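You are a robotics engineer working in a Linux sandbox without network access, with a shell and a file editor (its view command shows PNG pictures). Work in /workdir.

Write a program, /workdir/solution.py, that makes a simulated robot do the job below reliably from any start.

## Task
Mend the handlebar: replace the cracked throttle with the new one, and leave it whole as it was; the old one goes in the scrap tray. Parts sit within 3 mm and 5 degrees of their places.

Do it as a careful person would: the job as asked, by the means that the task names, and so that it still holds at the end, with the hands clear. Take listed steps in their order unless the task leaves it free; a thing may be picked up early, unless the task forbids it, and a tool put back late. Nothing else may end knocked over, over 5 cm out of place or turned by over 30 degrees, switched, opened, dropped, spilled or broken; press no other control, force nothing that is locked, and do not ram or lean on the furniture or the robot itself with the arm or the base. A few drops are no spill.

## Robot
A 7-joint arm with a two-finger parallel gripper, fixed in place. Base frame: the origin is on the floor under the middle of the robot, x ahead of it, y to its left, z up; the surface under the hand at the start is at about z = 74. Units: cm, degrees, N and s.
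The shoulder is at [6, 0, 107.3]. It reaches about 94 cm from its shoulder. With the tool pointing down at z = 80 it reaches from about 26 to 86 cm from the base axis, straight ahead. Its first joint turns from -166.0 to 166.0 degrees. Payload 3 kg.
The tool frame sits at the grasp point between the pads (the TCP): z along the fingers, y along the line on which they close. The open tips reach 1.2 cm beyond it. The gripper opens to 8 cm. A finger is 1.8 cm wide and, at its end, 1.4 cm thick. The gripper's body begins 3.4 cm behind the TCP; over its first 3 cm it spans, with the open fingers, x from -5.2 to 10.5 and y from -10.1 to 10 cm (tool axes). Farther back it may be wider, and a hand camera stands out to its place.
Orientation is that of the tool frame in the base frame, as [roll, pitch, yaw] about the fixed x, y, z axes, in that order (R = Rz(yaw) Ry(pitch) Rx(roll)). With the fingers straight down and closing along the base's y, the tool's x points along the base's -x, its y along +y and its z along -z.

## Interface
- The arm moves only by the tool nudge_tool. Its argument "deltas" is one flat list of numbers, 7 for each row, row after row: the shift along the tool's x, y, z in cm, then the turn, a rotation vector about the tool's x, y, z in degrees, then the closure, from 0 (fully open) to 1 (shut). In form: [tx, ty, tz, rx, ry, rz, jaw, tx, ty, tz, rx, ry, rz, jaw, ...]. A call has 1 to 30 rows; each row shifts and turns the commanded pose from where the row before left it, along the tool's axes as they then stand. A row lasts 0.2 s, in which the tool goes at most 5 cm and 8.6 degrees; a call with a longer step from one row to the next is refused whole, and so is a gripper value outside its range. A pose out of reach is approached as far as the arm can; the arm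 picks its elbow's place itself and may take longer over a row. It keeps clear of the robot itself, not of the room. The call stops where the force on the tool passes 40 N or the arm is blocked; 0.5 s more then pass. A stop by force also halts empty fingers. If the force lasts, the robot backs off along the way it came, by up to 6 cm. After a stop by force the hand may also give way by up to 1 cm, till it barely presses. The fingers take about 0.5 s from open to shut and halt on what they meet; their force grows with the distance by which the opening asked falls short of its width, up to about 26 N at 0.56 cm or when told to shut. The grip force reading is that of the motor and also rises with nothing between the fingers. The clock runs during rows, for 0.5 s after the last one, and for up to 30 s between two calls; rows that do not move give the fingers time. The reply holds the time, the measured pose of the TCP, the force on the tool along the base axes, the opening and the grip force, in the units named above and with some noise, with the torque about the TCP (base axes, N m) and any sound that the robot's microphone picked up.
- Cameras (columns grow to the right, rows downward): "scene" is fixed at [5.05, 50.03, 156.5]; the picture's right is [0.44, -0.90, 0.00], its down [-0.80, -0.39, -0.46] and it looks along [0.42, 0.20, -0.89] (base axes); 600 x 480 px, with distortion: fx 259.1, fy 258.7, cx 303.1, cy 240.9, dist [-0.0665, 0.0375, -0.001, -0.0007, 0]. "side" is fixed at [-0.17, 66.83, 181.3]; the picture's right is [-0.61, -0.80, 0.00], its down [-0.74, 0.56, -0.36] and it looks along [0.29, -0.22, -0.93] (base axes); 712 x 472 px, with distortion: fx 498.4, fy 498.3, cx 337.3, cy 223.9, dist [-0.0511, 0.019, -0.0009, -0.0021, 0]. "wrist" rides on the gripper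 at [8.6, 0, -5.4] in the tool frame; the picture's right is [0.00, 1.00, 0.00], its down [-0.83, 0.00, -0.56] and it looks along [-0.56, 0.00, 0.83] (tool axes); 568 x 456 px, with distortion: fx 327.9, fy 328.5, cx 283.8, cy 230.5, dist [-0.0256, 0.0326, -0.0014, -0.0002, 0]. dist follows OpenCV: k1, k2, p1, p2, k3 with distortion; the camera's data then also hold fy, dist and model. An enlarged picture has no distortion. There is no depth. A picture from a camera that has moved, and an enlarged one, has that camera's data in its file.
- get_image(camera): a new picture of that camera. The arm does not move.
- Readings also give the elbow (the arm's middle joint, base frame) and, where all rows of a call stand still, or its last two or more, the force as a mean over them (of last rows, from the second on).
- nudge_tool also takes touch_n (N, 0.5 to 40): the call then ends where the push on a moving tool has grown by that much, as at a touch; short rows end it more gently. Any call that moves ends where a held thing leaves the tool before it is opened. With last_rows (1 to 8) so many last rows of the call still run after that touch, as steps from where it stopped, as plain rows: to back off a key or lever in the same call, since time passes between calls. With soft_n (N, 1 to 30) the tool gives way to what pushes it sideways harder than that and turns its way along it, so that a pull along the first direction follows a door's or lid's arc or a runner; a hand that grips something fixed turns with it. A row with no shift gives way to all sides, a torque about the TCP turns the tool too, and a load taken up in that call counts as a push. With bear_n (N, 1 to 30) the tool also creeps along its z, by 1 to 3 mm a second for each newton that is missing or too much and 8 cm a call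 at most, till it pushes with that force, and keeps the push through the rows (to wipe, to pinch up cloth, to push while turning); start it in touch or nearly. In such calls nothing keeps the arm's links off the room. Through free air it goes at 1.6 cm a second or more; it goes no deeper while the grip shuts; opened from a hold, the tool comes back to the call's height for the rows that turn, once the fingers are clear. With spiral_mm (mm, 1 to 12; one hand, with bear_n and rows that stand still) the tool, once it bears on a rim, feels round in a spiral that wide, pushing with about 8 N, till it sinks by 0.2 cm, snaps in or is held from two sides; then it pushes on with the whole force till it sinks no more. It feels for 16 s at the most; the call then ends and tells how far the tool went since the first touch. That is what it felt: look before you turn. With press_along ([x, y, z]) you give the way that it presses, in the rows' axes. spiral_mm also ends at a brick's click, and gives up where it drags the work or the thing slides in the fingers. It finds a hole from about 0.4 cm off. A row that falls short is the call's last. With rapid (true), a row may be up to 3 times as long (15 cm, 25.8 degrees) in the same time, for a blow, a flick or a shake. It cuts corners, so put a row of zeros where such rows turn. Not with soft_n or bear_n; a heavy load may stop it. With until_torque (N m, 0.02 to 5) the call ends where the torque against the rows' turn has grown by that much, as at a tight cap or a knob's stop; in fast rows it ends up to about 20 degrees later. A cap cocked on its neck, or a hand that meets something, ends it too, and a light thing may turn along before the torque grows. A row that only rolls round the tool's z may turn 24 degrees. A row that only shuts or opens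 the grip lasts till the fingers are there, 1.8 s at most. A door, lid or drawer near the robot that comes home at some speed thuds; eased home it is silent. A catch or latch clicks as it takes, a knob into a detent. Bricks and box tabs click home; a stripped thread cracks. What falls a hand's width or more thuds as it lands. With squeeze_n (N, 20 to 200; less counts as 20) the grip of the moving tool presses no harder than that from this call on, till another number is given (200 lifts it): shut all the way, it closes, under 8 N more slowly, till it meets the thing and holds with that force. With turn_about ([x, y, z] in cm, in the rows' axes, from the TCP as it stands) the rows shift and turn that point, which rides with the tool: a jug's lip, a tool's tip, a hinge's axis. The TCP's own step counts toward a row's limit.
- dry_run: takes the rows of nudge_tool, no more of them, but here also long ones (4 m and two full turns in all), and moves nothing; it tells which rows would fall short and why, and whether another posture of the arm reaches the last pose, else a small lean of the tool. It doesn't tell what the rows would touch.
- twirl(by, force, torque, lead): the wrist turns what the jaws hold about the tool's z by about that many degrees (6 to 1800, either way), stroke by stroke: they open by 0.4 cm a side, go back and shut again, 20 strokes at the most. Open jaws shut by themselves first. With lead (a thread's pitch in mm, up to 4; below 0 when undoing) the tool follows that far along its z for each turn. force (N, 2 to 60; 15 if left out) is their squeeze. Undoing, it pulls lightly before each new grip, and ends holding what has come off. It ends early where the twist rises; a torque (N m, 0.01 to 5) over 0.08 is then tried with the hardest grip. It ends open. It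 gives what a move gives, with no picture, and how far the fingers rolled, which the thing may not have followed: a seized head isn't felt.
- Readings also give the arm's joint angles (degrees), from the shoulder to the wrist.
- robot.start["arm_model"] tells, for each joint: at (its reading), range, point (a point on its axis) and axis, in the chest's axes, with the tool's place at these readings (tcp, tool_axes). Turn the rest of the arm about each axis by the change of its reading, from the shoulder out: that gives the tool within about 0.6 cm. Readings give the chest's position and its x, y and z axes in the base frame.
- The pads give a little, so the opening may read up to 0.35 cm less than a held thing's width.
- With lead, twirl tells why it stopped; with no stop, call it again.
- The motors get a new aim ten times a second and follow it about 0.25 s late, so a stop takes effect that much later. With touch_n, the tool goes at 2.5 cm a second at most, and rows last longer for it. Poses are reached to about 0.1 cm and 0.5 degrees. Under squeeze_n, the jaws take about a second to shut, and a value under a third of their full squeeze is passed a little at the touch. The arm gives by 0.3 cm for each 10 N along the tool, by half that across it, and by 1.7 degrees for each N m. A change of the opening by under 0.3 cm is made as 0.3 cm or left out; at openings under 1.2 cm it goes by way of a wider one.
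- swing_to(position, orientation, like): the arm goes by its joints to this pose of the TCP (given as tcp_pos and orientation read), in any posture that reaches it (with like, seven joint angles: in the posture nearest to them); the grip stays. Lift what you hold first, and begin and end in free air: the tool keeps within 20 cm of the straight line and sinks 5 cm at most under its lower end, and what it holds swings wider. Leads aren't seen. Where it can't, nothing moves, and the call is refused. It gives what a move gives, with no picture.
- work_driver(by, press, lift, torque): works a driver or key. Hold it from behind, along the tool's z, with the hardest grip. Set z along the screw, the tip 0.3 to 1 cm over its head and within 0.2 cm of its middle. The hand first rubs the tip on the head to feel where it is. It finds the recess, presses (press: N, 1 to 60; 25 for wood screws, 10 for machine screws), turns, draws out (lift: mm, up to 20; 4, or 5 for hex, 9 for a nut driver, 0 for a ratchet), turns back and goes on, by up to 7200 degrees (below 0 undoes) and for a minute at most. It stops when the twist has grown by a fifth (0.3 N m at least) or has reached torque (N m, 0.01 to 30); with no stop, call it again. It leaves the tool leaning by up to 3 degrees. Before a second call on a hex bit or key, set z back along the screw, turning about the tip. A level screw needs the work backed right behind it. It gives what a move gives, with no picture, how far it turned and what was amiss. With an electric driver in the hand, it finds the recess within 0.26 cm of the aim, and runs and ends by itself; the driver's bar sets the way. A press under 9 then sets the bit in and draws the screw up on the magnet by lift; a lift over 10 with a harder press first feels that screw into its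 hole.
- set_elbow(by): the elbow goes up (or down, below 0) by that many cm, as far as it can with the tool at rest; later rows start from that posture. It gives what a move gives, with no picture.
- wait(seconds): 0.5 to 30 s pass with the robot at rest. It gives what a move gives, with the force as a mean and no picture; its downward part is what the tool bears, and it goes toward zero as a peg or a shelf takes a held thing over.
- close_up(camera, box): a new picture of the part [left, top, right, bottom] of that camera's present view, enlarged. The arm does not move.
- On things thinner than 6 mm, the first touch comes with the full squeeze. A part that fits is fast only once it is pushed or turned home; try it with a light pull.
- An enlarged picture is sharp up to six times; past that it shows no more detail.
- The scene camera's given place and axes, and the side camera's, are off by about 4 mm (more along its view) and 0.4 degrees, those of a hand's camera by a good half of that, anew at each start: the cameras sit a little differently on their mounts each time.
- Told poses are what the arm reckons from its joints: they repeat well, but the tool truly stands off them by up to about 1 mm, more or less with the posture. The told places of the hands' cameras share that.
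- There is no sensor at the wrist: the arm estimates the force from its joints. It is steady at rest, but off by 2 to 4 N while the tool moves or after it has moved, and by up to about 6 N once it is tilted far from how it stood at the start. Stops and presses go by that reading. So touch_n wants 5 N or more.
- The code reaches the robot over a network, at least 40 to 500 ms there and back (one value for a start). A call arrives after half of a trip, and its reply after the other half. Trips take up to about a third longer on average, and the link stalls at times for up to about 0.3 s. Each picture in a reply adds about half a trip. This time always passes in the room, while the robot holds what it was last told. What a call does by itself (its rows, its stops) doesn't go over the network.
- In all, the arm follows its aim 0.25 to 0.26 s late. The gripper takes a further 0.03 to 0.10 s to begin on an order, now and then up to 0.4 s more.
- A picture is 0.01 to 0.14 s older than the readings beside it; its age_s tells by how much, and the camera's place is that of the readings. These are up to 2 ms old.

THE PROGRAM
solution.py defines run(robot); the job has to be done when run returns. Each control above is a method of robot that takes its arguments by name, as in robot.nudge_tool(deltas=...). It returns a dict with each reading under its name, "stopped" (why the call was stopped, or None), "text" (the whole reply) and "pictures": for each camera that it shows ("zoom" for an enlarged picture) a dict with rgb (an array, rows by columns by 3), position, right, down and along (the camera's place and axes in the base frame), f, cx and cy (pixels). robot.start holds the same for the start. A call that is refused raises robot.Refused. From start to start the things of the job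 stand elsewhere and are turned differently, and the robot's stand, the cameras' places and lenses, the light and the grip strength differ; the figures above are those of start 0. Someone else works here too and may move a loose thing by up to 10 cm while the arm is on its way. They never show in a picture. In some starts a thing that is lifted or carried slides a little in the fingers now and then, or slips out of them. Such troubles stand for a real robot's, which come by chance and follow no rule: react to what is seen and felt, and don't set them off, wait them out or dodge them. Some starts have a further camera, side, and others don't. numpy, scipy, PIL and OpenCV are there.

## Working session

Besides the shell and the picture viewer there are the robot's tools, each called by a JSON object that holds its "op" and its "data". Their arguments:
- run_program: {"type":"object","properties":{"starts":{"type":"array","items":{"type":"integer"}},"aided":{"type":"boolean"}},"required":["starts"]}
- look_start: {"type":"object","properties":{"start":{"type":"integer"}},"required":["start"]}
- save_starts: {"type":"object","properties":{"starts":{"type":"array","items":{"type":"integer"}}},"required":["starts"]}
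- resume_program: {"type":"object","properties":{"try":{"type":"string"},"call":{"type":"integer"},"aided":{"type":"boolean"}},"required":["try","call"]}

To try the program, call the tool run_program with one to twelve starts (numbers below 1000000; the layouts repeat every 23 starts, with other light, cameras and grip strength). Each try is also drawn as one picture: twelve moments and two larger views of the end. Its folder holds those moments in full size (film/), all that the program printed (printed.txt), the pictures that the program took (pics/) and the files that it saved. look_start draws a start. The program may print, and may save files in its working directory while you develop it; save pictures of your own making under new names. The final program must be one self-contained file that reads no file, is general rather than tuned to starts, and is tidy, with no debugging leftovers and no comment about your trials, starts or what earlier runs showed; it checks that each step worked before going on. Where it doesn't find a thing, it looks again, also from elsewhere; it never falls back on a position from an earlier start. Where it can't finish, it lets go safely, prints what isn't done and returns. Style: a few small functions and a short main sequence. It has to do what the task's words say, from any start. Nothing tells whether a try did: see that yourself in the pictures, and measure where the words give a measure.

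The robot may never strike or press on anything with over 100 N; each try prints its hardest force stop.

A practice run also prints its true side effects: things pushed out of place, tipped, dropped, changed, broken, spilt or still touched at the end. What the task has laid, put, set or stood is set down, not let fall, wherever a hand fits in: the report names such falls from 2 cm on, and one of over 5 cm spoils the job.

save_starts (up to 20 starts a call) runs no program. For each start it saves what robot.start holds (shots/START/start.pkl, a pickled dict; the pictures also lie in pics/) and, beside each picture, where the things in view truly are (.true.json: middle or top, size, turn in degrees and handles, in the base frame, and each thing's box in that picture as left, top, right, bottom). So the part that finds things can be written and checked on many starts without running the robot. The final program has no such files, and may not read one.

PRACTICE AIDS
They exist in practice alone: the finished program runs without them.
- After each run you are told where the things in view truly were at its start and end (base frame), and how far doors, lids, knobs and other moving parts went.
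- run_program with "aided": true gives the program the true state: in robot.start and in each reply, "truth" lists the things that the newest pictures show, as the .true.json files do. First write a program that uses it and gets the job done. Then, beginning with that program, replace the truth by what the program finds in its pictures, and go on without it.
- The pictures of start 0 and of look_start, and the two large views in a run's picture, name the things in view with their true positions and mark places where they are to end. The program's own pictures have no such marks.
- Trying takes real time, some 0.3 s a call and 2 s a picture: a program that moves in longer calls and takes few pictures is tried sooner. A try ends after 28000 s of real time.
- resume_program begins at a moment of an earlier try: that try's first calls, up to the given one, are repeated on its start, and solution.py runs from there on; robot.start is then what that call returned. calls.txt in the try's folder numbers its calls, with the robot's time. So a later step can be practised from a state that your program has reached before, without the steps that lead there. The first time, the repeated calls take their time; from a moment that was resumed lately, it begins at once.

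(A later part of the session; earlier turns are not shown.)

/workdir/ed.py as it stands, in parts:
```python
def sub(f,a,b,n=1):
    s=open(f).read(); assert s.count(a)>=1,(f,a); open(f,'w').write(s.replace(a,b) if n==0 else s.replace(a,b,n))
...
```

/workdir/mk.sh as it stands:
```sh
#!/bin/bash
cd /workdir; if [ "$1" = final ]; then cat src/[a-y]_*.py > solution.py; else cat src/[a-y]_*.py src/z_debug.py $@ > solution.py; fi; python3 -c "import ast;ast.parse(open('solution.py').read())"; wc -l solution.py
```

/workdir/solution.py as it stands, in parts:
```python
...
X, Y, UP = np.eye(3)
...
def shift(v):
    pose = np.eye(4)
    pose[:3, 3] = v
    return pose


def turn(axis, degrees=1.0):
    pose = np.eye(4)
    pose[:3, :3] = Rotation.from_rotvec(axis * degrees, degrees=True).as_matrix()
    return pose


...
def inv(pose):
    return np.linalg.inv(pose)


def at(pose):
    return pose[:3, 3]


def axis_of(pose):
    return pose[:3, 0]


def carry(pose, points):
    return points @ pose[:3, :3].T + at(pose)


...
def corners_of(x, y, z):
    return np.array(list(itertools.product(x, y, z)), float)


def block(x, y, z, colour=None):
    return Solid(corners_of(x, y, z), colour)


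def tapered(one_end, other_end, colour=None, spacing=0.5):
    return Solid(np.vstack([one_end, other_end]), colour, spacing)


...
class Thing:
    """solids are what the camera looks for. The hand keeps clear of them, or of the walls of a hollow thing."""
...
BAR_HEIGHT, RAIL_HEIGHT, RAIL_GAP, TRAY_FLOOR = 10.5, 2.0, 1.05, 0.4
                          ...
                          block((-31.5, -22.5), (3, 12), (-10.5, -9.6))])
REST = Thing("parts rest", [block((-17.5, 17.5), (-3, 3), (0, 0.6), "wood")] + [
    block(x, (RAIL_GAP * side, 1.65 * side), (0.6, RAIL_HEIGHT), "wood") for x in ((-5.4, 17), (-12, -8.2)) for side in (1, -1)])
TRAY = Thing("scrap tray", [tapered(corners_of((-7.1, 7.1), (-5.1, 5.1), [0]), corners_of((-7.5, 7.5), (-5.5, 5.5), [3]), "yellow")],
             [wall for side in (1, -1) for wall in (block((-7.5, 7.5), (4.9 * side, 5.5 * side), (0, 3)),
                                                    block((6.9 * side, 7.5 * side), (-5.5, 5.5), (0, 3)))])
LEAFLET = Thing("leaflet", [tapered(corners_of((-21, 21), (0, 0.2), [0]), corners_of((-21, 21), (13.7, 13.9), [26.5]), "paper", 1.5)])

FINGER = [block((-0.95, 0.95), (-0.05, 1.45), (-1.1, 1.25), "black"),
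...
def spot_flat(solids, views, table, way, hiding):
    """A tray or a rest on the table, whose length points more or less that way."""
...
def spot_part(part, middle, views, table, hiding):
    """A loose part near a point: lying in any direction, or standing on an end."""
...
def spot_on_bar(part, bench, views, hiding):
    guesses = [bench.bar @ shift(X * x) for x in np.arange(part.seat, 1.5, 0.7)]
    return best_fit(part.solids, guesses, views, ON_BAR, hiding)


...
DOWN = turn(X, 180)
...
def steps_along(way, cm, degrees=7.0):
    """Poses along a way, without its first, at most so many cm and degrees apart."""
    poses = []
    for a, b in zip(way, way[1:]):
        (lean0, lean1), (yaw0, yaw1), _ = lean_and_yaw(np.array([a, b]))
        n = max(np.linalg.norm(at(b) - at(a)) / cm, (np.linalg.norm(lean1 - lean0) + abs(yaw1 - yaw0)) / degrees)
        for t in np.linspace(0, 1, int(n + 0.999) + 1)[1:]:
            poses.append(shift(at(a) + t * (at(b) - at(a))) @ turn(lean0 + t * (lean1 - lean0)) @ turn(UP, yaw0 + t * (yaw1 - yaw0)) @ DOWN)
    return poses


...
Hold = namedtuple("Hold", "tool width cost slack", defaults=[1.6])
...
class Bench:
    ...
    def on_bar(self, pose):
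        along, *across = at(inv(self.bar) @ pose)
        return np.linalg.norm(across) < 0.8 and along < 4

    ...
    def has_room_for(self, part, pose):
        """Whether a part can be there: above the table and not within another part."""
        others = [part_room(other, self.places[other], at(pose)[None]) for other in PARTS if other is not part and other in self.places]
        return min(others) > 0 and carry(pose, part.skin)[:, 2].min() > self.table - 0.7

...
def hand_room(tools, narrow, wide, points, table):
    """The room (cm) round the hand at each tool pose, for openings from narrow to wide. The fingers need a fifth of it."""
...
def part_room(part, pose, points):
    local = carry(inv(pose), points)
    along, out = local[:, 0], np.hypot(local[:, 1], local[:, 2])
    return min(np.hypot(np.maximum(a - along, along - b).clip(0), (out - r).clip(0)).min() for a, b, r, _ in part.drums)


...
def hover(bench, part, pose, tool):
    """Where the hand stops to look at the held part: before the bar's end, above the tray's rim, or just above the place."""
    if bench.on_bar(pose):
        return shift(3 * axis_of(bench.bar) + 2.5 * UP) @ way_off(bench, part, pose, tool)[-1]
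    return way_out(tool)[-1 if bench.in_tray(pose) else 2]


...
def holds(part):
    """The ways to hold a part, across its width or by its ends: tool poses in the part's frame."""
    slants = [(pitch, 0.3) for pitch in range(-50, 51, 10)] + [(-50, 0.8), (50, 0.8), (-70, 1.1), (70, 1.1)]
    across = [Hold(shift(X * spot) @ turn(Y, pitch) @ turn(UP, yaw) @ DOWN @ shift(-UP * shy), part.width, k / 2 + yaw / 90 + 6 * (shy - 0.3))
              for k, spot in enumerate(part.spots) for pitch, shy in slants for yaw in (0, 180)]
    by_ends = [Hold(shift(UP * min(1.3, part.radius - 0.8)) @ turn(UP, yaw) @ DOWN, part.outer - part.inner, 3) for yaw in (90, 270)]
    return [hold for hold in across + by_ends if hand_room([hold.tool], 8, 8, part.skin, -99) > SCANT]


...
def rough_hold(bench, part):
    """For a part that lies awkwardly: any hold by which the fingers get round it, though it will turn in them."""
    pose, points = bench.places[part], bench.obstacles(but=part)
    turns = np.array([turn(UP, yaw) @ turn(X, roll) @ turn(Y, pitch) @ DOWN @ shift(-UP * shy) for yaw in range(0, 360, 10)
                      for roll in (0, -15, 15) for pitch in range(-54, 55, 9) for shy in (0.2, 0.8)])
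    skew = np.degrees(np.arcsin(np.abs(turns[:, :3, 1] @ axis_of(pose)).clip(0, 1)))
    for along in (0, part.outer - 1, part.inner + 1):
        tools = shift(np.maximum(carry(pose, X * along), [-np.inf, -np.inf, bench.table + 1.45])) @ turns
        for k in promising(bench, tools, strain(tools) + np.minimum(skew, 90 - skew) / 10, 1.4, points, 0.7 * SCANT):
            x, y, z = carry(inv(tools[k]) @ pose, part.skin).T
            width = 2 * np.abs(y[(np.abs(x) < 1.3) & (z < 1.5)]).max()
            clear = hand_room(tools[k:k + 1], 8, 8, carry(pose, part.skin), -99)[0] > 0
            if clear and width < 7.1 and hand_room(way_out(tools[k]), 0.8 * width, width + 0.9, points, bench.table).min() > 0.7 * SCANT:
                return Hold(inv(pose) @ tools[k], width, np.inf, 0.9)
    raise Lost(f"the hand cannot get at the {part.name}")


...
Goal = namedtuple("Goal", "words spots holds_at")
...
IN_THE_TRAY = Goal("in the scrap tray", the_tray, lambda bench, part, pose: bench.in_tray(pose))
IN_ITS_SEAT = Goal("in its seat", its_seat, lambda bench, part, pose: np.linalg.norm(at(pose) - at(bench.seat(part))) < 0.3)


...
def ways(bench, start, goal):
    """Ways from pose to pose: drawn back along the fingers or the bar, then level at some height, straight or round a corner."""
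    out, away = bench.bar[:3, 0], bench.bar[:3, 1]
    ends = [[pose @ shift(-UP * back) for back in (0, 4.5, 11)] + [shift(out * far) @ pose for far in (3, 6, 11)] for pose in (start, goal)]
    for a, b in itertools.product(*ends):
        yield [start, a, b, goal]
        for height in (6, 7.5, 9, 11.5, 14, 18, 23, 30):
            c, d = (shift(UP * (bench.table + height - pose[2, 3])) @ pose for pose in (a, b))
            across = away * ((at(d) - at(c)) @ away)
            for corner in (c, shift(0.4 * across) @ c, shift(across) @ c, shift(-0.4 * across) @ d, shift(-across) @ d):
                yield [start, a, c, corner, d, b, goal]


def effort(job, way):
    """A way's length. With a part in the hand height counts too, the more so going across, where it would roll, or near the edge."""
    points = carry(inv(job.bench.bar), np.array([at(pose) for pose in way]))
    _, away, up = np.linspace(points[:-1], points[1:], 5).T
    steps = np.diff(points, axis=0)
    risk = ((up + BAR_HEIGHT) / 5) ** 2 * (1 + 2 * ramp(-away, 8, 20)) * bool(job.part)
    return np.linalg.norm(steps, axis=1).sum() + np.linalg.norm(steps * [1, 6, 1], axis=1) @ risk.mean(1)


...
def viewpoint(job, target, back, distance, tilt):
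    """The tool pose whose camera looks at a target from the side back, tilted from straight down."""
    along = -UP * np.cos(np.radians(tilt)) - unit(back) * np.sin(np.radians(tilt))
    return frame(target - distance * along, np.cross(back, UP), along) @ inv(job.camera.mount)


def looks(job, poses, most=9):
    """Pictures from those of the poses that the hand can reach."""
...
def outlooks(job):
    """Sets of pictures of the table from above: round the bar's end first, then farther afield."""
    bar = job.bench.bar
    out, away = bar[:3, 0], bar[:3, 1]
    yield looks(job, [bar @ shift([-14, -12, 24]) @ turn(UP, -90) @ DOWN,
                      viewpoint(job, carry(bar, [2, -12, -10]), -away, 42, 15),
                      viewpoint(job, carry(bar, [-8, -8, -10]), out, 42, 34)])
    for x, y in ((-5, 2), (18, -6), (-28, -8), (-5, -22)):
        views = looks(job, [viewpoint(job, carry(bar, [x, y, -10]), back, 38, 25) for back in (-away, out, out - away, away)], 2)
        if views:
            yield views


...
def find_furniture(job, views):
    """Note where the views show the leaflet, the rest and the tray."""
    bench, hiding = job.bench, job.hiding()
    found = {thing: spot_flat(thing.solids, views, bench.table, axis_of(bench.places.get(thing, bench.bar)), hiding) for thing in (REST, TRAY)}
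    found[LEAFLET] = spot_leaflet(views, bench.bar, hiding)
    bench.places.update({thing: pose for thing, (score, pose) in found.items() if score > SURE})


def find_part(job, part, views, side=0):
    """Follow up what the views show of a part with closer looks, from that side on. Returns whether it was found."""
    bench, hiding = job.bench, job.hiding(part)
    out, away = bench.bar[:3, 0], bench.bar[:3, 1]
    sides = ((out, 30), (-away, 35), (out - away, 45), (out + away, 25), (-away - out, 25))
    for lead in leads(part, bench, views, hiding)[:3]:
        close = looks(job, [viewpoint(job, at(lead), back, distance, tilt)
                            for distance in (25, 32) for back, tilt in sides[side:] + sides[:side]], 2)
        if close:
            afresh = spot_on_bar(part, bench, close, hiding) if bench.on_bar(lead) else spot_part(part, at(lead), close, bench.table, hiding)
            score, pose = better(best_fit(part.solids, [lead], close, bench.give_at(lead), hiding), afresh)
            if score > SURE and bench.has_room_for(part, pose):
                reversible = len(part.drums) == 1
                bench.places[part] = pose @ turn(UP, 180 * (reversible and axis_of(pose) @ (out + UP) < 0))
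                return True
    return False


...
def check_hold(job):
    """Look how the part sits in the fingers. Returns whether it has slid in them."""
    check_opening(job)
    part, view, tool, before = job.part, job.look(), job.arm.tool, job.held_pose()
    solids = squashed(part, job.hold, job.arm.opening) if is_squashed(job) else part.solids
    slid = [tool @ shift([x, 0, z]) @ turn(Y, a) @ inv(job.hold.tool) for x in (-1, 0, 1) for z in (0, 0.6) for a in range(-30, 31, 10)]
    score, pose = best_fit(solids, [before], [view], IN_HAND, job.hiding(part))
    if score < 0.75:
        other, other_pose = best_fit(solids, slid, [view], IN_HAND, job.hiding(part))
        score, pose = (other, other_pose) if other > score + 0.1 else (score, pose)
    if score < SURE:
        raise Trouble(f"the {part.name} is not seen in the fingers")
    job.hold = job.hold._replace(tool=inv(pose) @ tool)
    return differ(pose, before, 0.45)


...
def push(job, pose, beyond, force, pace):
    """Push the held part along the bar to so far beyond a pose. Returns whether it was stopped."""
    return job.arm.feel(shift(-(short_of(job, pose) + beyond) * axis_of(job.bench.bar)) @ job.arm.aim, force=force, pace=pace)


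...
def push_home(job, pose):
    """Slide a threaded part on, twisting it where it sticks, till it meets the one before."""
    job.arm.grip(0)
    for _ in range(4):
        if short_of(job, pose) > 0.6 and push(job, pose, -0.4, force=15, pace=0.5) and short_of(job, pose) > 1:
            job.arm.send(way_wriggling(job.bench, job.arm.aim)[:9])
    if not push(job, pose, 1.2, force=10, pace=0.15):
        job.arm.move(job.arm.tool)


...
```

```bash
cd /workdir && cat src/c_vision.py src/d_find.py; cat src/z_debug.py; cat sm.sh; cat lg.sh; cat tr.sh; cat ed.py
```

```text
# ------------------------------------------------------------------ vision

def ramp(x, none, full):
    return np.clip((x - none) / (full - none), 0, 1)


def likeness(rgb, colour):
    """How much colours, given as multiples of the table's colour, look like the named one."""
    logs = np.log(rgb + 0.04)
    warm, blue, light = logs[..., 0] - logs[..., 1], logs[..., 2] - logs[..., 1], rgb.mean(-1)
    if colour == "red":
        return ramp(warm + blue.clip(max=0), 0.25, 0.5)
    if colour == "brown":
        return ramp(warm, 0.27, 0.36) * ramp(warm, 0.75, 0.6) * ramp(blue, -0.12, -0.25) * ramp(blue, -0.8, -0.65)
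    if colour == "wood":
        return ramp(warm, 0.07, 0.14) * ramp(warm, 0.36, 0.28) * ramp(blue, -0.12, -0.22) * ramp(blue, -0.65, -0.52)
    if colour == "yellow":
        return ramp(blue, -0.45, -0.65) * ramp(warm, 0.5, 0.35)
    if colour == "grey":
        return ramp(warm, 0.24, 0.14) * ramp(blue, -0.5, -0.25) * ramp(blue, 0.2, 0.1) * ramp(light, 1.0, 0.65)
    plain = ramp(warm, 0.17, 0.09) * ramp(blue, -0.22, -0.13)
    if colour == "black":
        return plain * np.maximum(ramp(light, 0.65, 0.35), ramp(blue, 0.2, 0.35))
    return plain * ramp(blue, -0.01, -0.05) * ramp(light, 0.7, 1.0)


class Camera:
    """What is learnt about the wrist camera: its colour balance and its mounting error."""

    def __init__(self, picture, tool):
        self.mount = inv(tool) @ told_pose(picture)
        self.error = np.eye(4)
        self.white = None


def told_pose(picture):
    return frame(picture["position"], picture["right"], picture["along"])


class View:
    """One picture of the wrist camera."""

    def __init__(self, picture, camera, opening):
        self.camera, self.told = camera, told_pose(picture)
        self.raw = cv2.GaussianBlur(picture["rgb"].astype(np.float32), (0, 0), 0.8)
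        self.f = np.array([picture["f"], picture.get("fy", picture["f"])])
        self.centre = np.array([picture["cx"], picture["cy"]])
        self.lens = np.array(picture.get("dist", np.zeros(5)), float)
        self.tool = self.told @ inv(camera.mount)
        self.fingers = [(FINGER, self.tool @ turn(UP, a) @ shift(Y * opening / 2)) for a in (0, 180)]

    @property
    def pose(self):
        return self.told @ self.camera.error

    def white(self):
        if self.camera.white is not None:
            return self.camera.white
        pixels = self.raw[::4, ::4].reshape(-1, 3)
        plain = pixels[np.ptp(pixels, axis=1) < 0.25 * pixels.mean(1) + 1]
        return np.median(plain[plain.mean(1) >= np.median(plain.mean(1))], axis=0) * 0.92 + 1

    def project(self, points):
        local = carry(inv(self.pose), points)
        x, y = np.moveaxis(local[..., :2] / np.maximum(local[..., 2:], 0.5), -1, 0).clip(-2, 2)
        k1, k2, p1, p2, k3 = self.lens
        r2 = x * x + y * y
        gain = 1 + r2 * (k1 + r2 * (k2 + r2 * k3))
        return np.stack([x * gain + 2 * p1 * x * y + p2 * (r2 + 2 * x * x),
                         y * gain + 2 * p2 * x * y + p1 * (r2 + 2 * y * y)], -1) * self.f + self.centre

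    def shows(self, points, margin=3):
        pixels = self.project(points)
        return ((pixels > margin) & (pixels < np.array(self.raw.shape[1::-1]) - margin)).all(-1)

    def colours(self, points):
        pixels = self.project(points).astype(np.float32)
        return cv2.remap(self.raw, pixels, None, cv2.INTER_LINEAR, borderMode=cv2.BORDER_REPLICATE) / self.white()

    def blobs(self, colour, z, least, most, known=()):
        """Patches of a colour off the known things, as seen on the level z: their points, if their area (cm2) is in range."""
        mask = (likeness(self.raw / self.white(), colour) > 0.5).astype(np.uint8)
        for solids, pose in [*self.fingers, *known]:
            for solid in solids:
                points = carry(pose, solid.skin)
                pixels = self.project(points[self.shows(points, -30)]).astype(np.int32)
                if len(pixels):
                    cv2.fillConvexPoly(mask, cv2.convexHull(pixels), 0)
        count, labels, stats, _ = cv2.connectedComponentsWithStats(cv2.morphologyEx(mask, cv2.MORPH_OPEN, np.ones((3, 3))))
        matrix = np.array([[self.f[0], 0, self.centre[0]], [0, self.f[1], self.centre[1]], [0, 0, 1]])
        for k in np.flatnonzero(stats[1:, cv2.CC_STAT_AREA] > 15) + 1:
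            pixels = np.argwhere(labels == k)[::3, ::-1].astype(float)
            flat = cv2.undistortPoints(pixels[:, None], matrix, self.lens)[:, 0]
            rays = np.c_[flat, np.ones(len(flat))] @ self.pose[:3, :3].T
            depth = (z - self.pose[2, 3]) / np.minimum(rays[:, 2], -0.05)
            if least < 3 * np.sum((depth / self.f[0]) ** 2 / np.linalg.norm(rays, axis=1)) < most:
                yield at(self.pose) + rays * depth[:, None]


def outline(solids, pose, view, hiding=()):
    """The visible outline of a thing: points, outward directions and the colour within."""
    eye = carry(inv(pose), at(view.pose))
    found = []
    for solid in solids:
        points, tangents, side1, side2 = solid.edges.transpose(1, 0, 2)
        rim = np.sum((points - eye) * side1, 1) * np.sum((points - eye) * side2, 1) < 0
        points, out = points[rim], unit(np.cross(tangents[rim], points[rim] - eye))
        out *= np.sign(np.sum(out * (side1 + side2)[rim], 1))[:, None]
        probe = points + 0.03 * out
        keep = view.shows(carry(pose, points)) & (np.abs(np.sum(unit(points - eye) * tangents[rim], 1)) < 0.9)
        for other in solids:
            if other is not solid:
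                keep &= other.entry(eye, probe) > (1e9 if other.colour == solid.colour else 0.985)
        for others, place in [*view.fingers, *hiding]:
            into = inv(place) @ pose
            for other in others:
                alike = other.colour == solid.colour
                keep &= other.entry(carry(into, eye), carry(into, probe)) > (1e9 if alike else 0.985)
        if keep.any():
            found.append((carry(pose, points[keep]), out[keep] @ pose[:3, :3].T, solid.colour))
    return found


def edges_near(view, points, out, colour, reach):
    """Search across an outline, reach pixels each way: offsets (cm), pixel sizes (cm) and certainties."""
    size = np.linalg.norm(points - at(view.pose), axis=1) / view.f[0]
    pitch = max(0.5, reach / 12)
    steps = np.arange(-24, 25) * pitch
    rgb = view.colours(points[:, None] + out[:, None] * (size[:, None] * steps)[..., None])
    drop = -gaussian_filter1d(likeness(rgb, colour), 3, axis=1, order=1) * 7.5
    if reach > 3:
        response = drop.clip(0)
    else:
        change = np.linalg.norm(gaussian_filter1d(rgb, 1.5, axis=1, order=1), axis=2)
        response = change * (0.25 + drop.clip(0)[:, 24:25]) * 18 / (0.3 + rgb.mean((1, 2))[:, None])
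    best = np.argmax(response * np.exp(-0.5 * (steps / reach) ** 2) * (np.abs(steps) <= 1.5 * reach), axis=1).clip(1, 47)
    before, peak, after = (response[np.arange(len(best)), best + k] for k in (-1, 0, 1))
    fine = (0.5 * (after - before) / np.maximum(2 * peak - before - after, 1e-9)).clip(-1, 1)
    return (steps[best] + fine * pitch) * size, size, ramp(peak, 0.1, 0.6)


def fit(solids, pose, views, give, reaches, hiding=(), camera_give=(0, 0)):
    """Move a thing till its outline lies on the edges in the views.

    give holds how far it may be off: along its axes (cm) and about them (degrees).
    With camera_give (cm, degrees), the camera's mounting error is found as well.
    """
    camera = views[0].camera
    first, first_error = pose, camera.error
    spread = np.r_[give, np.repeat(camera_give, 3)] + 1e-6
    for reach in reaches:
        rows, offsets, weights = [], [], []
        for view in views:
            for points, out, colour in outline(solids, pose, view, hiding):
                offset, size, sure = edges_near(view, points, out, colour, reach)
                pulls = [np.c_[out @ of[:3, :3], np.radians(np.cross(points - at(of), out)) @ of[:3, :3]]
                         for of in (pose, view.pose)]
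                rows.append(np.c_[pulls[0], -pulls[1]] / size[:, None])
                offsets.append(offset / size)
                weights.append(sure)
        if not rows:
            break
        rows, offsets, weights = np.vstack(rows), np.concatenate(offsets), np.concatenate(weights)
        so_far = np.concatenate([[*at(m), *rotation(m)] for m in (inv(first) @ pose, inv(first_error) @ camera.error)])
        noise, step = reach / 3, np.zeros(12)
        for width in (3, 1.5, 1, 1):
            w = weights / (1 + ((offsets - rows @ step) / (width * noise)) ** 2) ** 2 / (3 * noise) ** 2
            step = np.linalg.solve(rows.T * w @ rows + np.diag(spread ** -2.0), rows.T * w @ offsets - so_far / spread ** 2)
        pose = pose @ shift(step[:3]) @ turn(step[3:6])
        camera.error = camera.error @ shift(step[6:9]) @ turn(step[9:])
    return pose


def agreement(solids, pose, view, hiding=(), reach=2.5):
    """The share of a thing's outline that the view bears out; nan if too little of it is in sight."""
    marks = []
    for points, out, colour in outline(solids, pose, view, hiding):
        offset, size, sure = edges_near(view, points, out, colour, reach)
        step = out * np.maximum(0.2, 3 * size)[:, None]
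        inside, outside = likeness(view.colours(np.array([points - step, points + step])), colour)
        borne_out = ramp(inside, 0.05, 0.4) * (1 - ramp(outside, 0.6, 1.4) * (colour != "grey"))
        marks += list(sure * ramp(np.abs(offset / size), 1.2 * reach, 0.5 * reach) * borne_out)
    return np.mean(marks) if len(marks) > 14 else np.nan


COARSE, FINE = (24, 12, 8, 5), (4, 2.5, 1.5, 1.5)
ON_TABLE, ON_BAR = (5, 5, 0.1, 0, 0, 20), (1, 0.05, 0.05, 0, 0.5, 0.5)
LOOSE, FALLEN, IN_HAND = (1, 1, 1, 0, 3, 15), (1, 1, 1, 0, 10, 15), (0.5, 0.5, 0.5, 0, 3, 3)


def judge(solids, pose, views, hiding=(), reach=2.5):
    marks = [agreement(solids, pose, view, hiding, reach) for view in views]
    marks = [m for m in marks if not np.isnan(m)]
    return np.mean(marks) if marks else 0.0


def best_fit(solids, guesses, views, give, hiding=(), keep=3):
    """The best of the fits that begin at the most promising guesses, with its agreement."""
    guesses = sorted(guesses, key=lambda g: -judge(solids, g, views, hiding, 12))[:keep]
    fits = [fit(solids, g, views, give, COARSE + FINE, hiding) for g in guesses]
    return better(*((judge(solids, f, views, hiding), f) for f in fits))


def better(*finds):
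    return max(finds, key=lambda find: find[0], default=(0.0, None))


def find_mounting(views):
    """Find the camera's mounting error from where it sees the open fingers' pads."""
    views = [copy.copy(view) for view in views]
    for view in views:
        view.told, view.fingers = view.camera.mount, []
    fit(OPEN_PADS, np.eye(4), views, np.zeros(6), COARSE[1:] + FINE, camera_give=(0.3, 0.1))


def long_axis(points):
    """The middle of a flat patch and the way of its length."""
    middle, (length, width), degrees = cv2.minAreaRect(points[:, :2].astype(np.float32))
    return shift([*middle, 0]) @ turn(UP, degrees + 90 * (width > length))


def spot_bar(view, table):
    """The bar's free end, found by the red collar that has a brown grip beside it."""
    level = table + BAR_HEIGHT
    collars = [b.mean(0) for b in view.blobs("red", level, 1, 25)]
    grips = [b.mean(0) for b in view.blobs("brown", level, 5, 80)]
    guesses = [frame(c, g - c) @ shift(-X * COLLAR.seat) for c in collars for g in grips if 2 < np.linalg.norm(g - c) < 7]
    return best_fit(ASSEMBLY, guesses, [view], (3, 3, 3, 0, 0, 20))


def spot_flat(solids, views, table, way, hiding):
    """A tray or a rest on the table, whose length points more or less that way."""
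    size = np.ptp(solids[0].corners, axis=0)
    area = size[0] * size[1]
    guesses = []
    for view in views:
        for blob in view.blobs(solids[0].colour, table + size[2] / 2, area / 5, area * 3):
            middle = shift(UP * table) @ long_axis(blob)
            middle = middle @ turn(UP, 180 * (axis_of(middle) @ way < 0))
            guesses += [middle @ shift(X * dx + Y * dy) @ turn(UP, yaw)
                        for yaw in ((0,) if size[0] > 20 else (0, 45, 90, 135))
                        for dx, dy in ((0, 0), (-4, 0), (4, 0), (0, -3), (0, 3))]
    return best_fit(solids, guesses, views, ON_TABLE, hiding, 4)


def spot_leaflet(views, bar, hiding):
    guesses = [bar @ shift([x, y, -BAR_HEIGHT]) @ turn(UP, yaw) for x in (-12, -5, 2) for y in range(9, 28, 3) for yaw in (-8, 4, 14)]
    return best_fit(LEAFLET.solids, guesses, views, ON_TABLE, hiding, 4)


def spot_part(part, middle, views, table, hiding):
    """A loose part near a point: lying in any direction, or standing on an end."""
    place = shift([*middle[:2], table])
    flat = [shift(UP * lift) @ resting(part, place @ turn(UP, yaw)) for yaw in range(0, 360, 30) for lift in (0, 1.4)]
    standing = [resting(part, place @ turn(Y, tilt)) for tilt in (90, -90)]
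    guesses = [shift(X * dx + Y * dy) @ g for g in flat + standing for dx, dy in ((0, 0), (1.2, 0), (-1.2, 0), (0, 1.2), (0, -1.2))]
    return best_fit(part.solids, guesses, views, FALLEN, hiding, 6)


def spot_on_bar(part, bench, views, hiding):
    guesses = [bench.bar @ shift(X * x) for x in np.arange(part.seat, 1.5, 0.7)]
    return best_fit(part.solids, guesses, views, ON_BAR, hiding)


def leads(part, bench, views, hiding):
    """Poses at which the views may show a part, the likeliest first."""
    known = [(thing.solids, pose) for thing, pose in bench.places.items() if thing not in (part, REST, TRAY)]
    area, middles = 2 * part.radius * (part.outer - part.inner), []
    for view in views:
        for blob in view.blobs(part.colour, bench.table + 2, area / 4, 3 * area + 10, known):
            if all(np.linalg.norm(blob.mean(0) - middle) > 2 for middle in middles):
                middles.append(blob.mean(0))
    middles = [middle for middle in middles if np.linalg.norm(middle - carry(bench.bar, -10 * X)) < 45]
    middles.sort(key=lambda middle: np.linalg.norm(middle - at(bench.places[part])))
    found = [best_fit(part.solids, [bench.places[part]], views, LOOSE, hiding), spot_on_bar(part, bench, views, hiding)]
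    found += [spot_part(part, middle, views, bench.table, hiding) for middle in middles[:8]]
    return [pose for score, pose in sorted(found, key=lambda pair: -pair[0]) if score > 0.35 and bench.has_room_for(part, pose)]


# ---- development hooks
import pickle, traceback, time
np.set_printoptions(precision=2, suppress=True, linewidth=220)
_KEYS = ('time_s','tcp_pos','orientation','force','moment','opening','grasp_force','joint angles','elbow','chest position','chest axes',"joints allow a turn about the tool's z of")
_S = {'job': None, 'n': 0, 'truth': {}, 'pics': [], 't': 0}
def log(*a): print(*a, file=open('log.txt', 'a'))
def _bf(pose):
    j = _S['job']
    d = inv(j.bench.bar) @ pose if j and j.bench else pose
    return '%s ax%s' % (at(d), axis_of(d))
class _Robot:
    def __init__(s, r): s.r, s.start, s.Refused = r, r.start, r.Refused
    def __getattr__(s, name):
        def call(**k):
            r = getattr(s.r, name)(**k); _S['n'] += 1
            for t in r.get('truth', []):
                if 'centre' in t:
                    j = _S['job']; old = _S['truth'].get(t['name']); _S['truth'][t['name']] = (_S['n'], t)
                    if j.part and j.part.name == t['name']: _S['truth'][t['name']] = (_S['n'], {**t, 'held': 1}); log('      true in tool', carry(inv(j.arm.tool), np.array(t['centre'])), t.get('yaw'), t.get('tilt')) if name == 'get_image' else 0
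                    elif old and not old[1].get('held') and np.linalg.norm(np.subtract(t['centre'], old[1]['centre'])) > 0.8 and j.bench:
                        log('      MOVED', t['name'], 'between', old[0], _S['n'], carry(inv(j.bench.bar), np.array([old[1]['centre'], t['centre']])).tolist().__repr__()[:0], carry(inv(j.bench.bar), np.array(old[1]['centre'])), carry(inv(j.bench.bar), np.array(t['centre'])), old[1].get('yaw'), t.get('yaw'), t.get('tilt'))
            if name == 'get_image':
                j = _S['job']; _S['pics'].append((_S['n'], r['pictures'][k['camera']], j.arm.opening))
            elif 'tcp_pos' in r:
                _S['t'] = r['time_s']
                ex = [l[:110] for l in r['text'].split('\n') if l.split(':')[0] not in _KEYS and not l.startswith(('stops so far', 'mean force'))]
                j = _S['job']; P = shift(r['tcp_pos']); R = j.bench.bar[:3, :3] if j and j.bench else np.eye(3)
                log('  #%d %.0fs' % (_S['n'], r['time_s']), 'tcp', _bf(P).split(' ax')[0], 'err', (at(P) - at(j.arm.aim)) @ R, 'F', (np.array(r['force']) @ R).round(0), 'op', r['opening'], r['grasp_force'], 'q', np.round(r['joint angles'][4:]), {a: b for a, b in k.items() if a != 'deltas'} or '', ex or '')
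            return r
        return call
def _wrap(name, after=None):
    f = globals()[name]
    def g(*a, **k):
        log(name, *[getattr(x, 'name', getattr(x, '__name__', '')) for x in a[1:]])
        try: out = f(*a, **k)
        finally:
            if after: after(*a, **k)
        return out
    globals()[name] = g
def _cmp(part, pose):
    n, t = _S['truth'].get(part.name, (0, None))
    return 'truth err %s' % ((at(pose) - np.array(t['centre'])) @ _S['job'].bench.bar[:3, :3]) if n == _S['n'] else ''
_judge = judge
def judge(*a, **k):
    _S['score'] = _judge(*a, **k); return _S['score']
_best_fit = best_fit
def best_fit(*a, **k):
    out = _best_fit(*a, **k); _S['score'] = out[0]; return out
def _after_part(job, part, *a, **k):
    if part in job.bench.places: log('    seen', part.name, _bf(job.bench.places[part]), 'score %.2f' % _S['score'], _cmp(part, job.bench.places[part]))
def _after_hold(job):
    if job.part: h = inv(job.hold.tool); log('    held', job.part.name, 'in tool', at(h), 'ax', axis_of(h).round(3), 'at', _bf(job.held_pose()), 'score %.2f' % _S['score'], _cmp(job.part, job.held_pose()))
def _after_survey(job, *a):
    if job.bench: log('    bar', at(job.bench.bar), job.bench.bar[:3, 0].round(3), 'cam', at(job.camera.error), rotation(job.camera.error), [(t.name, _bf(p)) for t, p in job.bench.places.items() if t not in FITTED and t is not BAR])
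for _n, _a in dict(check_part=_after_part, check_hold=_after_hold, first_survey=_after_survey, pick_up=None, set_down=None, slide_on=None, let_go=None, find_bar=None, measure_bar=None, get_clear=None, lay_down=None, survey=_after_survey, find_part=_after_part).items():
    if _n in globals(): _wrap(_n, _a)
_init = Job.__init__
def _job_init(self, robot): _S['job'] = self; _init(self, robot)
Job.__init__ = _job_init
_tinit = Trouble.__init__
def _trouble(self, text): _tinit(self, text); log('TROUBLE', text)
Trouble.__init__ = _trouble
_run = run
def run(robot):
    try: _run(_Robot(robot))
    except Trouble: pass
    except Exception: log(traceback.format_exc()); print(traceback.format_exc()[-300:])
    finally:
        j = _S['job']
        pickle.dump(dict(pics=[(n, {**p, 'rgb': None}, o) for n, p, o in _S['pics']], mount=j.camera.mount, error=j.camera.error, white=j.camera.white, places={t.name: p for t, p in j.bench.places.items()} if j.bench else {}), open('state.pkl', 'wb'))
#!/bin/bash
# summary of runs: lowest scores, troubles, moves
for d in /workdir/runs/$1*/; do echo "== $(basename $d) $(grep -m1 '    bar' $d/log.txt | sed 's/.*cam/cam/; s/\[(.*//') zerr $(grep -m1 'seen bar end' $d/log.txt | sed 's/.*truth err//')"; grep -h '    held\|    seen' $d/log.txt | sed 's/ *\(held\|seen\) \([a-z ]*\).*score \([0-9.]*\).*/\3 \1 \2/' | sort -n | head -3 | tr '\n' ';'; echo; grep -h 'TROUBLE\|MOVED\|Error' $d/log.txt | cut -c1-200; done
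#!/bin/bash
# usage: lg.sh run from to
sed -n "${2:-1},${3:-9999}p" /workdir/runs/$1/log.txt | grep -v '^  File\|^    [a-z_]*(\|~~\|try:' | sed "s/\['mean force[^]]*\]'\]//; s/the force on the tool changed by as much as was asked.*/TOUCH/; s/, 'spiral_mm.*}/}/; s/ q \[[^]]*\]//" | cut -c1-${4:-200}
#!/bin/bash
# context of each trouble in a run
for n in $(grep -n '^TROUBLE' /workdir/runs/$1/log.txt | cut -d: -f1); do /workdir/lg.sh $1 $((n-${2:-6})) $((n+${3:-12})) 150; echo ------; done
def sub(f,a,b,n=1):
    s=open(f).read(); assert s.count(a)>=1,(f,a); open(f,'w').write(s.replace(a,b) if n==0 else s.replace(a,b,n))
def between(f,a,b,new):
    s=open(f).read(); i=s.index(a); j=s.index(b,i) if b else len(s); open(f,'w').write(s[:i]+new+s[j:])
A,B,C,D,E,P,G,H,Z=['/workdir/src/'+n+'.py' for n in 'a_geometry b_things c_vision d_find e_arm f_plan g_look h_job z_debug'.split()]
```

```bash
cd /workdir && cp -r src src_v4 && python3 - <<'EOF'
from ed import *
sub(H,"if not push(job, pose, 1.2, force=10, pace=0.15):","if not push(job, pose, 2.0, force=10, pace=0.15):")
EOF
./mk.sh final; awk 'length>128{print FILENAME": "FNR": "length}' src/[a-y]_*.py; python3 - <<'EOF'
import ast,re
s=open('/workdir/solution.py').read()
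t=ast.parse(s)
names=[]
for n in ast.walk(t):
    if isinstance(n,(ast.FunctionDef,ast.ClassDef)): names.append(n.name)
for n in t.body:
    if isinstance(n,ast.Assign):
        for x in ast.walk(n.targets[0]):
            if isinstance(x,ast.Name): names.append(x.id)
for n in names:
    if len(re.findall(r'\b'+n+r'\b',s))<2: print('unused',n)
print(sorted([(n.end_lineno-n.lineno+1,n.name) for n in ast.walk(t) if isinstance(n,ast.FunctionDef)])[-8:])
EOF
python3 -m pyflakes solution.py 2>&1 | head
```

```text
1259 solution.py
src/b_things.py: 42: 129
src/b_things.py: 43: 133
src/b_things.py: 46: 134
src/d_find.py: 63: 134
src/d_find.py: 72: 132
src/e_arm.py: 37: 140
src/f_plan.py: 36: 136
src/f_plan.py: 81: 129
src/f_plan.py: 109: 142
src/f_plan.py: 111: 133
src/f_plan.py: 165: 137
src/f_plan.py: 211: 131
src/g_look.py: 37: 129
src/g_look.py: 39: 140
src/g_look.py: 50: 133
src/g_look.py: 109: 129
src/g_look.py: 128: 143
src/g_look.py: 142: 141
src/h_job.py: 52: 136
unused run
[(17, 'bring'), (17, 'lay_down'), (18, 'blobs'), (18, 'likeness'), (18, 'pick_up'), (19, 'first_survey'), (22, 'outline'), (30, 'fit')]
python3.13: No module named pyflakes
```

```bash
cd /workdir && python3 - <<'EOF'
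from ed import *
sub(B,'''REST = Thing("parts rest", [block((-17.5, 17.5), (-3, 3), (0, 0.6), "wood")] + [
    block(x, (RAIL_GAP * side, 1.65 * side), (0.6, RAIL_HEIGHT), "wood") for x in ((-5.4, 17), (-12, -8.2)) for side in (1, -1)])
TRAY = Thing("scrap tray", [tapered(corners_of((-7.1, 7.1), (-5.1, 5.1), [0]), corners_of((-7.5, 7.5), (-5.5, 5.5), [3]), "yellow")],
''','''REST = Thing("parts rest", [block((-17.5, 17.5), (-3, 3), (0, 0.6), "wood")] +
             [block(x, (RAIL_GAP * side, 1.65 * side), (0.6, RAIL_HEIGHT), "wood")
              for x in ((-5.4, 17), (-12, -8.2)) for side in (1, -1)])
TRAY = Thing("scrap tray",
             [tapered(corners_of((-7.1, 7.1), (-5.1, 5.1), [0]), corners_of((-7.5, 7.5), (-5.5, 5.5), [3]), "yellow")],
''')
sub(B,'''LEAFLET = Thing("leaflet", [tapered(''','''LEAFLET = Thing("leaflet",
                [tapered(''')
sub(D,'''    guesses = [shift(X * dx + Y * dy) @ g for g in flat + standing for dx, dy in ((0, 0), (1.2, 0), (-1.2, 0), (0, 1.2), (0, -1.2))]
''','''    guesses = [shift(1.2 * aside) @ pose for pose in flat + standing for aside in (0 * X, X, -X, Y, -Y)]
''')
sub(D,'''    flat = [shift(UP * lift)''','''    flat = [shift(UP * lift)''')
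sub(E,'''            poses.append(shift(at(a) + t * (at(b) - at(a))) @ turn(lean0 + t * (lean1 - lean0)) @ turn(UP, yaw0 + t * (yaw1 - yaw0)) @ DOWN)
''','''            place, lean, yaw = (p + t * (q - p) for p, q in ((at(a), at(b)), (lean0, lean1), (yaw0, yaw1)))
            poses.append(shift(place) @ turn(lean) @ turn(UP, yaw) @ DOWN)
''')
sub(P,'''        others = [part_room(other, self.places[other], at(pose)[None]) for other in PARTS if other is not part and other in self.places]
        return min(others) > 0 and''','''        rooms = [part_room(other, self.places[other], at(pose)[None])
                 for other in PARTS if other is not part and other in self.places]
        return min(rooms) > 0 and''')
sub(P,'''    """Where the hand stops to look at the held part: before the bar's end, above the tray's rim, or just above the place."""''','''    """Where the hand stops to look at the held part: before the bar's end, over the tray's rim, or just over the place."""''')
sub(P,'''    across = [Hold(shift(X * spot) @ turn(Y, pitch) @ turn(UP, yaw) @ DOWN @ shift(-UP * shy), part.width, k / 2 + yaw / 90 + 6 * (shy - 0.3))
''','''    across = [Hold(shift(X * spot) @ turn(Y, pitch) @ turn(UP, yaw) @ DOWN @ shift(-UP * shy),
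                   part.width, k / 2 + yaw / 90 + 6 * (shy - 0.3))
''')
sub(P,'''    by_ends = [Hold(shift(UP * min(1.3, part.radius - 0.8)) @ turn(UP, yaw) @ DOWN, part.outer - part.inner, 3) for yaw in (90, 270)]
''','''    by_ends = [Hold(shift(UP * min(1.3, part.radius - 0.8)) @ turn(UP, yaw) @ DOWN, part.outer - part.inner, 3)
               for yaw in (90, 270)]
''')
sub(P,'''            clear = hand_room(tools[k:k + 1], 8, 8, carry(pose, part.skin), -99)[0] > 0
            if clear and width < 7.1 and hand_room(''','''            fits = width < 7.1 and hand_room(tools[k:k + 1], 8, 8, carry(pose, part.skin), -99)[0] > 0
            if fits and hand_room(''')
sub(P,'''IN_ITS_SEAT = Goal("in its seat", its_seat, lambda''','''IN_ITS_SEAT = Goal("in its seat", its_seat,
                   lambda''')
sub(G,'''    """Ways from pose to pose: drawn back along the fingers or the bar, then level at some height, straight or round a corner."""''','''    """Ways from pose to pose: drawn back along the fingers or the bar, then level, straight or round a corner."""''')
sub(G,'''    ends = [[pose @ shift(-UP * back) for back in (0, 4.5, 11)] + [shift(out * far) @ pose for far in (3, 6, 11)] for pose in (start, goal)]
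''','''    ends = [[pose @ shift(-UP * back) for back in (0, 4.5, 11)] + [shift(out * far) @ pose for far in (3, 6, 11)]
            for pose in (start, goal)]
''')
sub(G,'''    """A way's length. With a part in the hand height counts too, the more so going across, where it would roll, or near the edge."""''','''    """A way's length. With a part in the hand height counts too, the more so across its axis or near the table's edge."""''')
sub(G,'''    found = {thing: spot_flat(thing.solids, views, bench.table, axis_of(bench.places.get(thing, bench.bar)), hiding) for thing in (REST, TRAY)}
''','''    found = {thing: spot_flat(thing.solids, views, bench.table, axis_of(bench.places.get(thing, bench.bar)), hiding)
             for thing in (REST, TRAY)}
''')
sub(G,'''            afresh = spot_on_bar(part, bench, close, hiding) if bench.on_bar(lead) else spot_part(part, at(lead), close, bench.table, hiding)
''','''            afresh = (spot_on_bar(part, bench, close, hiding) if bench.on_bar(lead)
                      else spot_part(part, at(lead), close, bench.table, hiding))
''')
sub(G,'''        views = looks(job, [viewpoint(job, carry(bar, [x, y, -10]), back, 38, 25) for back in (-away, out, out - away, away)], 2)
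''','''        target = carry(bar, [x, y, -10])
        views = looks(job, [viewpoint(job, target, back, 38, 25) for back in (-away, out, out - away, away)], 2)
''')
sub(H,'''    slid = [tool @ shift([x, 0, z]) @ turn(Y, a) @ inv(job.hold.tool) for x in (-1, 0, 1) for z in (0, 0.6) for a in range(-30, 31, 10)]
''','''    slid = [tool @ shift([x, 0, z]) @ turn(Y, a) @ inv(job.hold.tool)
            for x in (-1, 0, 1) for z in (0, 0.6) for a in range(-30, 31, 10)]
''')
EOF
./mk.sh final; awk 'length>127{print FILENAME": "FNR": "length": "$0}' src/[a-y]_*.py; python3 -c "import solution" && diff <(cat src_v4/[a-y]_*.py) solution.py | grep -c '^>'
```

```text
1272 solution.py
src/d_find.py: 63: 134:     guesses = [bar @ shift([x, y, -BAR_HEIGHT]) @ turn(UP, yaw) for x in (-12, -5, 2) for y in range(9, 28, 3) for yaw in (-8, 4, 14)]
src/d_find.py: 93: 128:     return [pose for score, pose in sorted(found, key=lambda pair: -pair[0]) if score > 0.35 and bench.has_room_for(part, pose)]
src/f_plan.py: 82: 129:     return [bench.bar @ shift(-X * d) @ turn(X, roll) @ inv(bench.bar) @ tool for d, roll in zip(np.linspace(0, 2.5, 25), rolls)]
src/f_plan.py: 214: 131:              for x in (-3, 0, 3) for y in (-2.2, -1.2, 0, 1.2, 2.2) for yaw in range(0, 360, 30) for tilt in (0, -14, 14, -26, 26)]
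35
```

```bash
cd /workdir && python3 - <<'EOF'
from ed import *
sub(D,'''@ turn(UP, yaw) for x in (-12, -5, 2) for y''','''@ turn(UP, yaw)
               for x in (-12, -5, 2) for y''')
sub(D,'''    return [pose for score, pose in sorted(found, key=lambda pair: -pair[0]) if score''','''    found.sort(key=lambda find: -find[0])
    return [pose for score, pose in found if score''')
sub(P,'''@ inv(bench.bar) @ tool for d, roll in''','''@ inv(bench.bar) @ tool
            for d, roll in''')
sub(P,''' for yaw in range(0, 360, 30) for tilt in (0, -14, 14, -26, 26)]''','''
             for yaw in range(0, 360, 30) for tilt in (0, -14, 14, -26, 26)]''')
EOF
./mk.sh final; python3 -c "import solution"; cp solution.py final_a.py; grep -n "print\|open(" solution.py
```

```text
1276 solution.py
1233:            print("Looking again:", trouble)
1251:            print("Going over it again:", trouble)
1258:    print(f"Stopped: {reason}. Not done:", "; ".join(f"{part.name} {goal.words}" for part, goal in steps))
1263:            print("In drawing back:", trouble)
```

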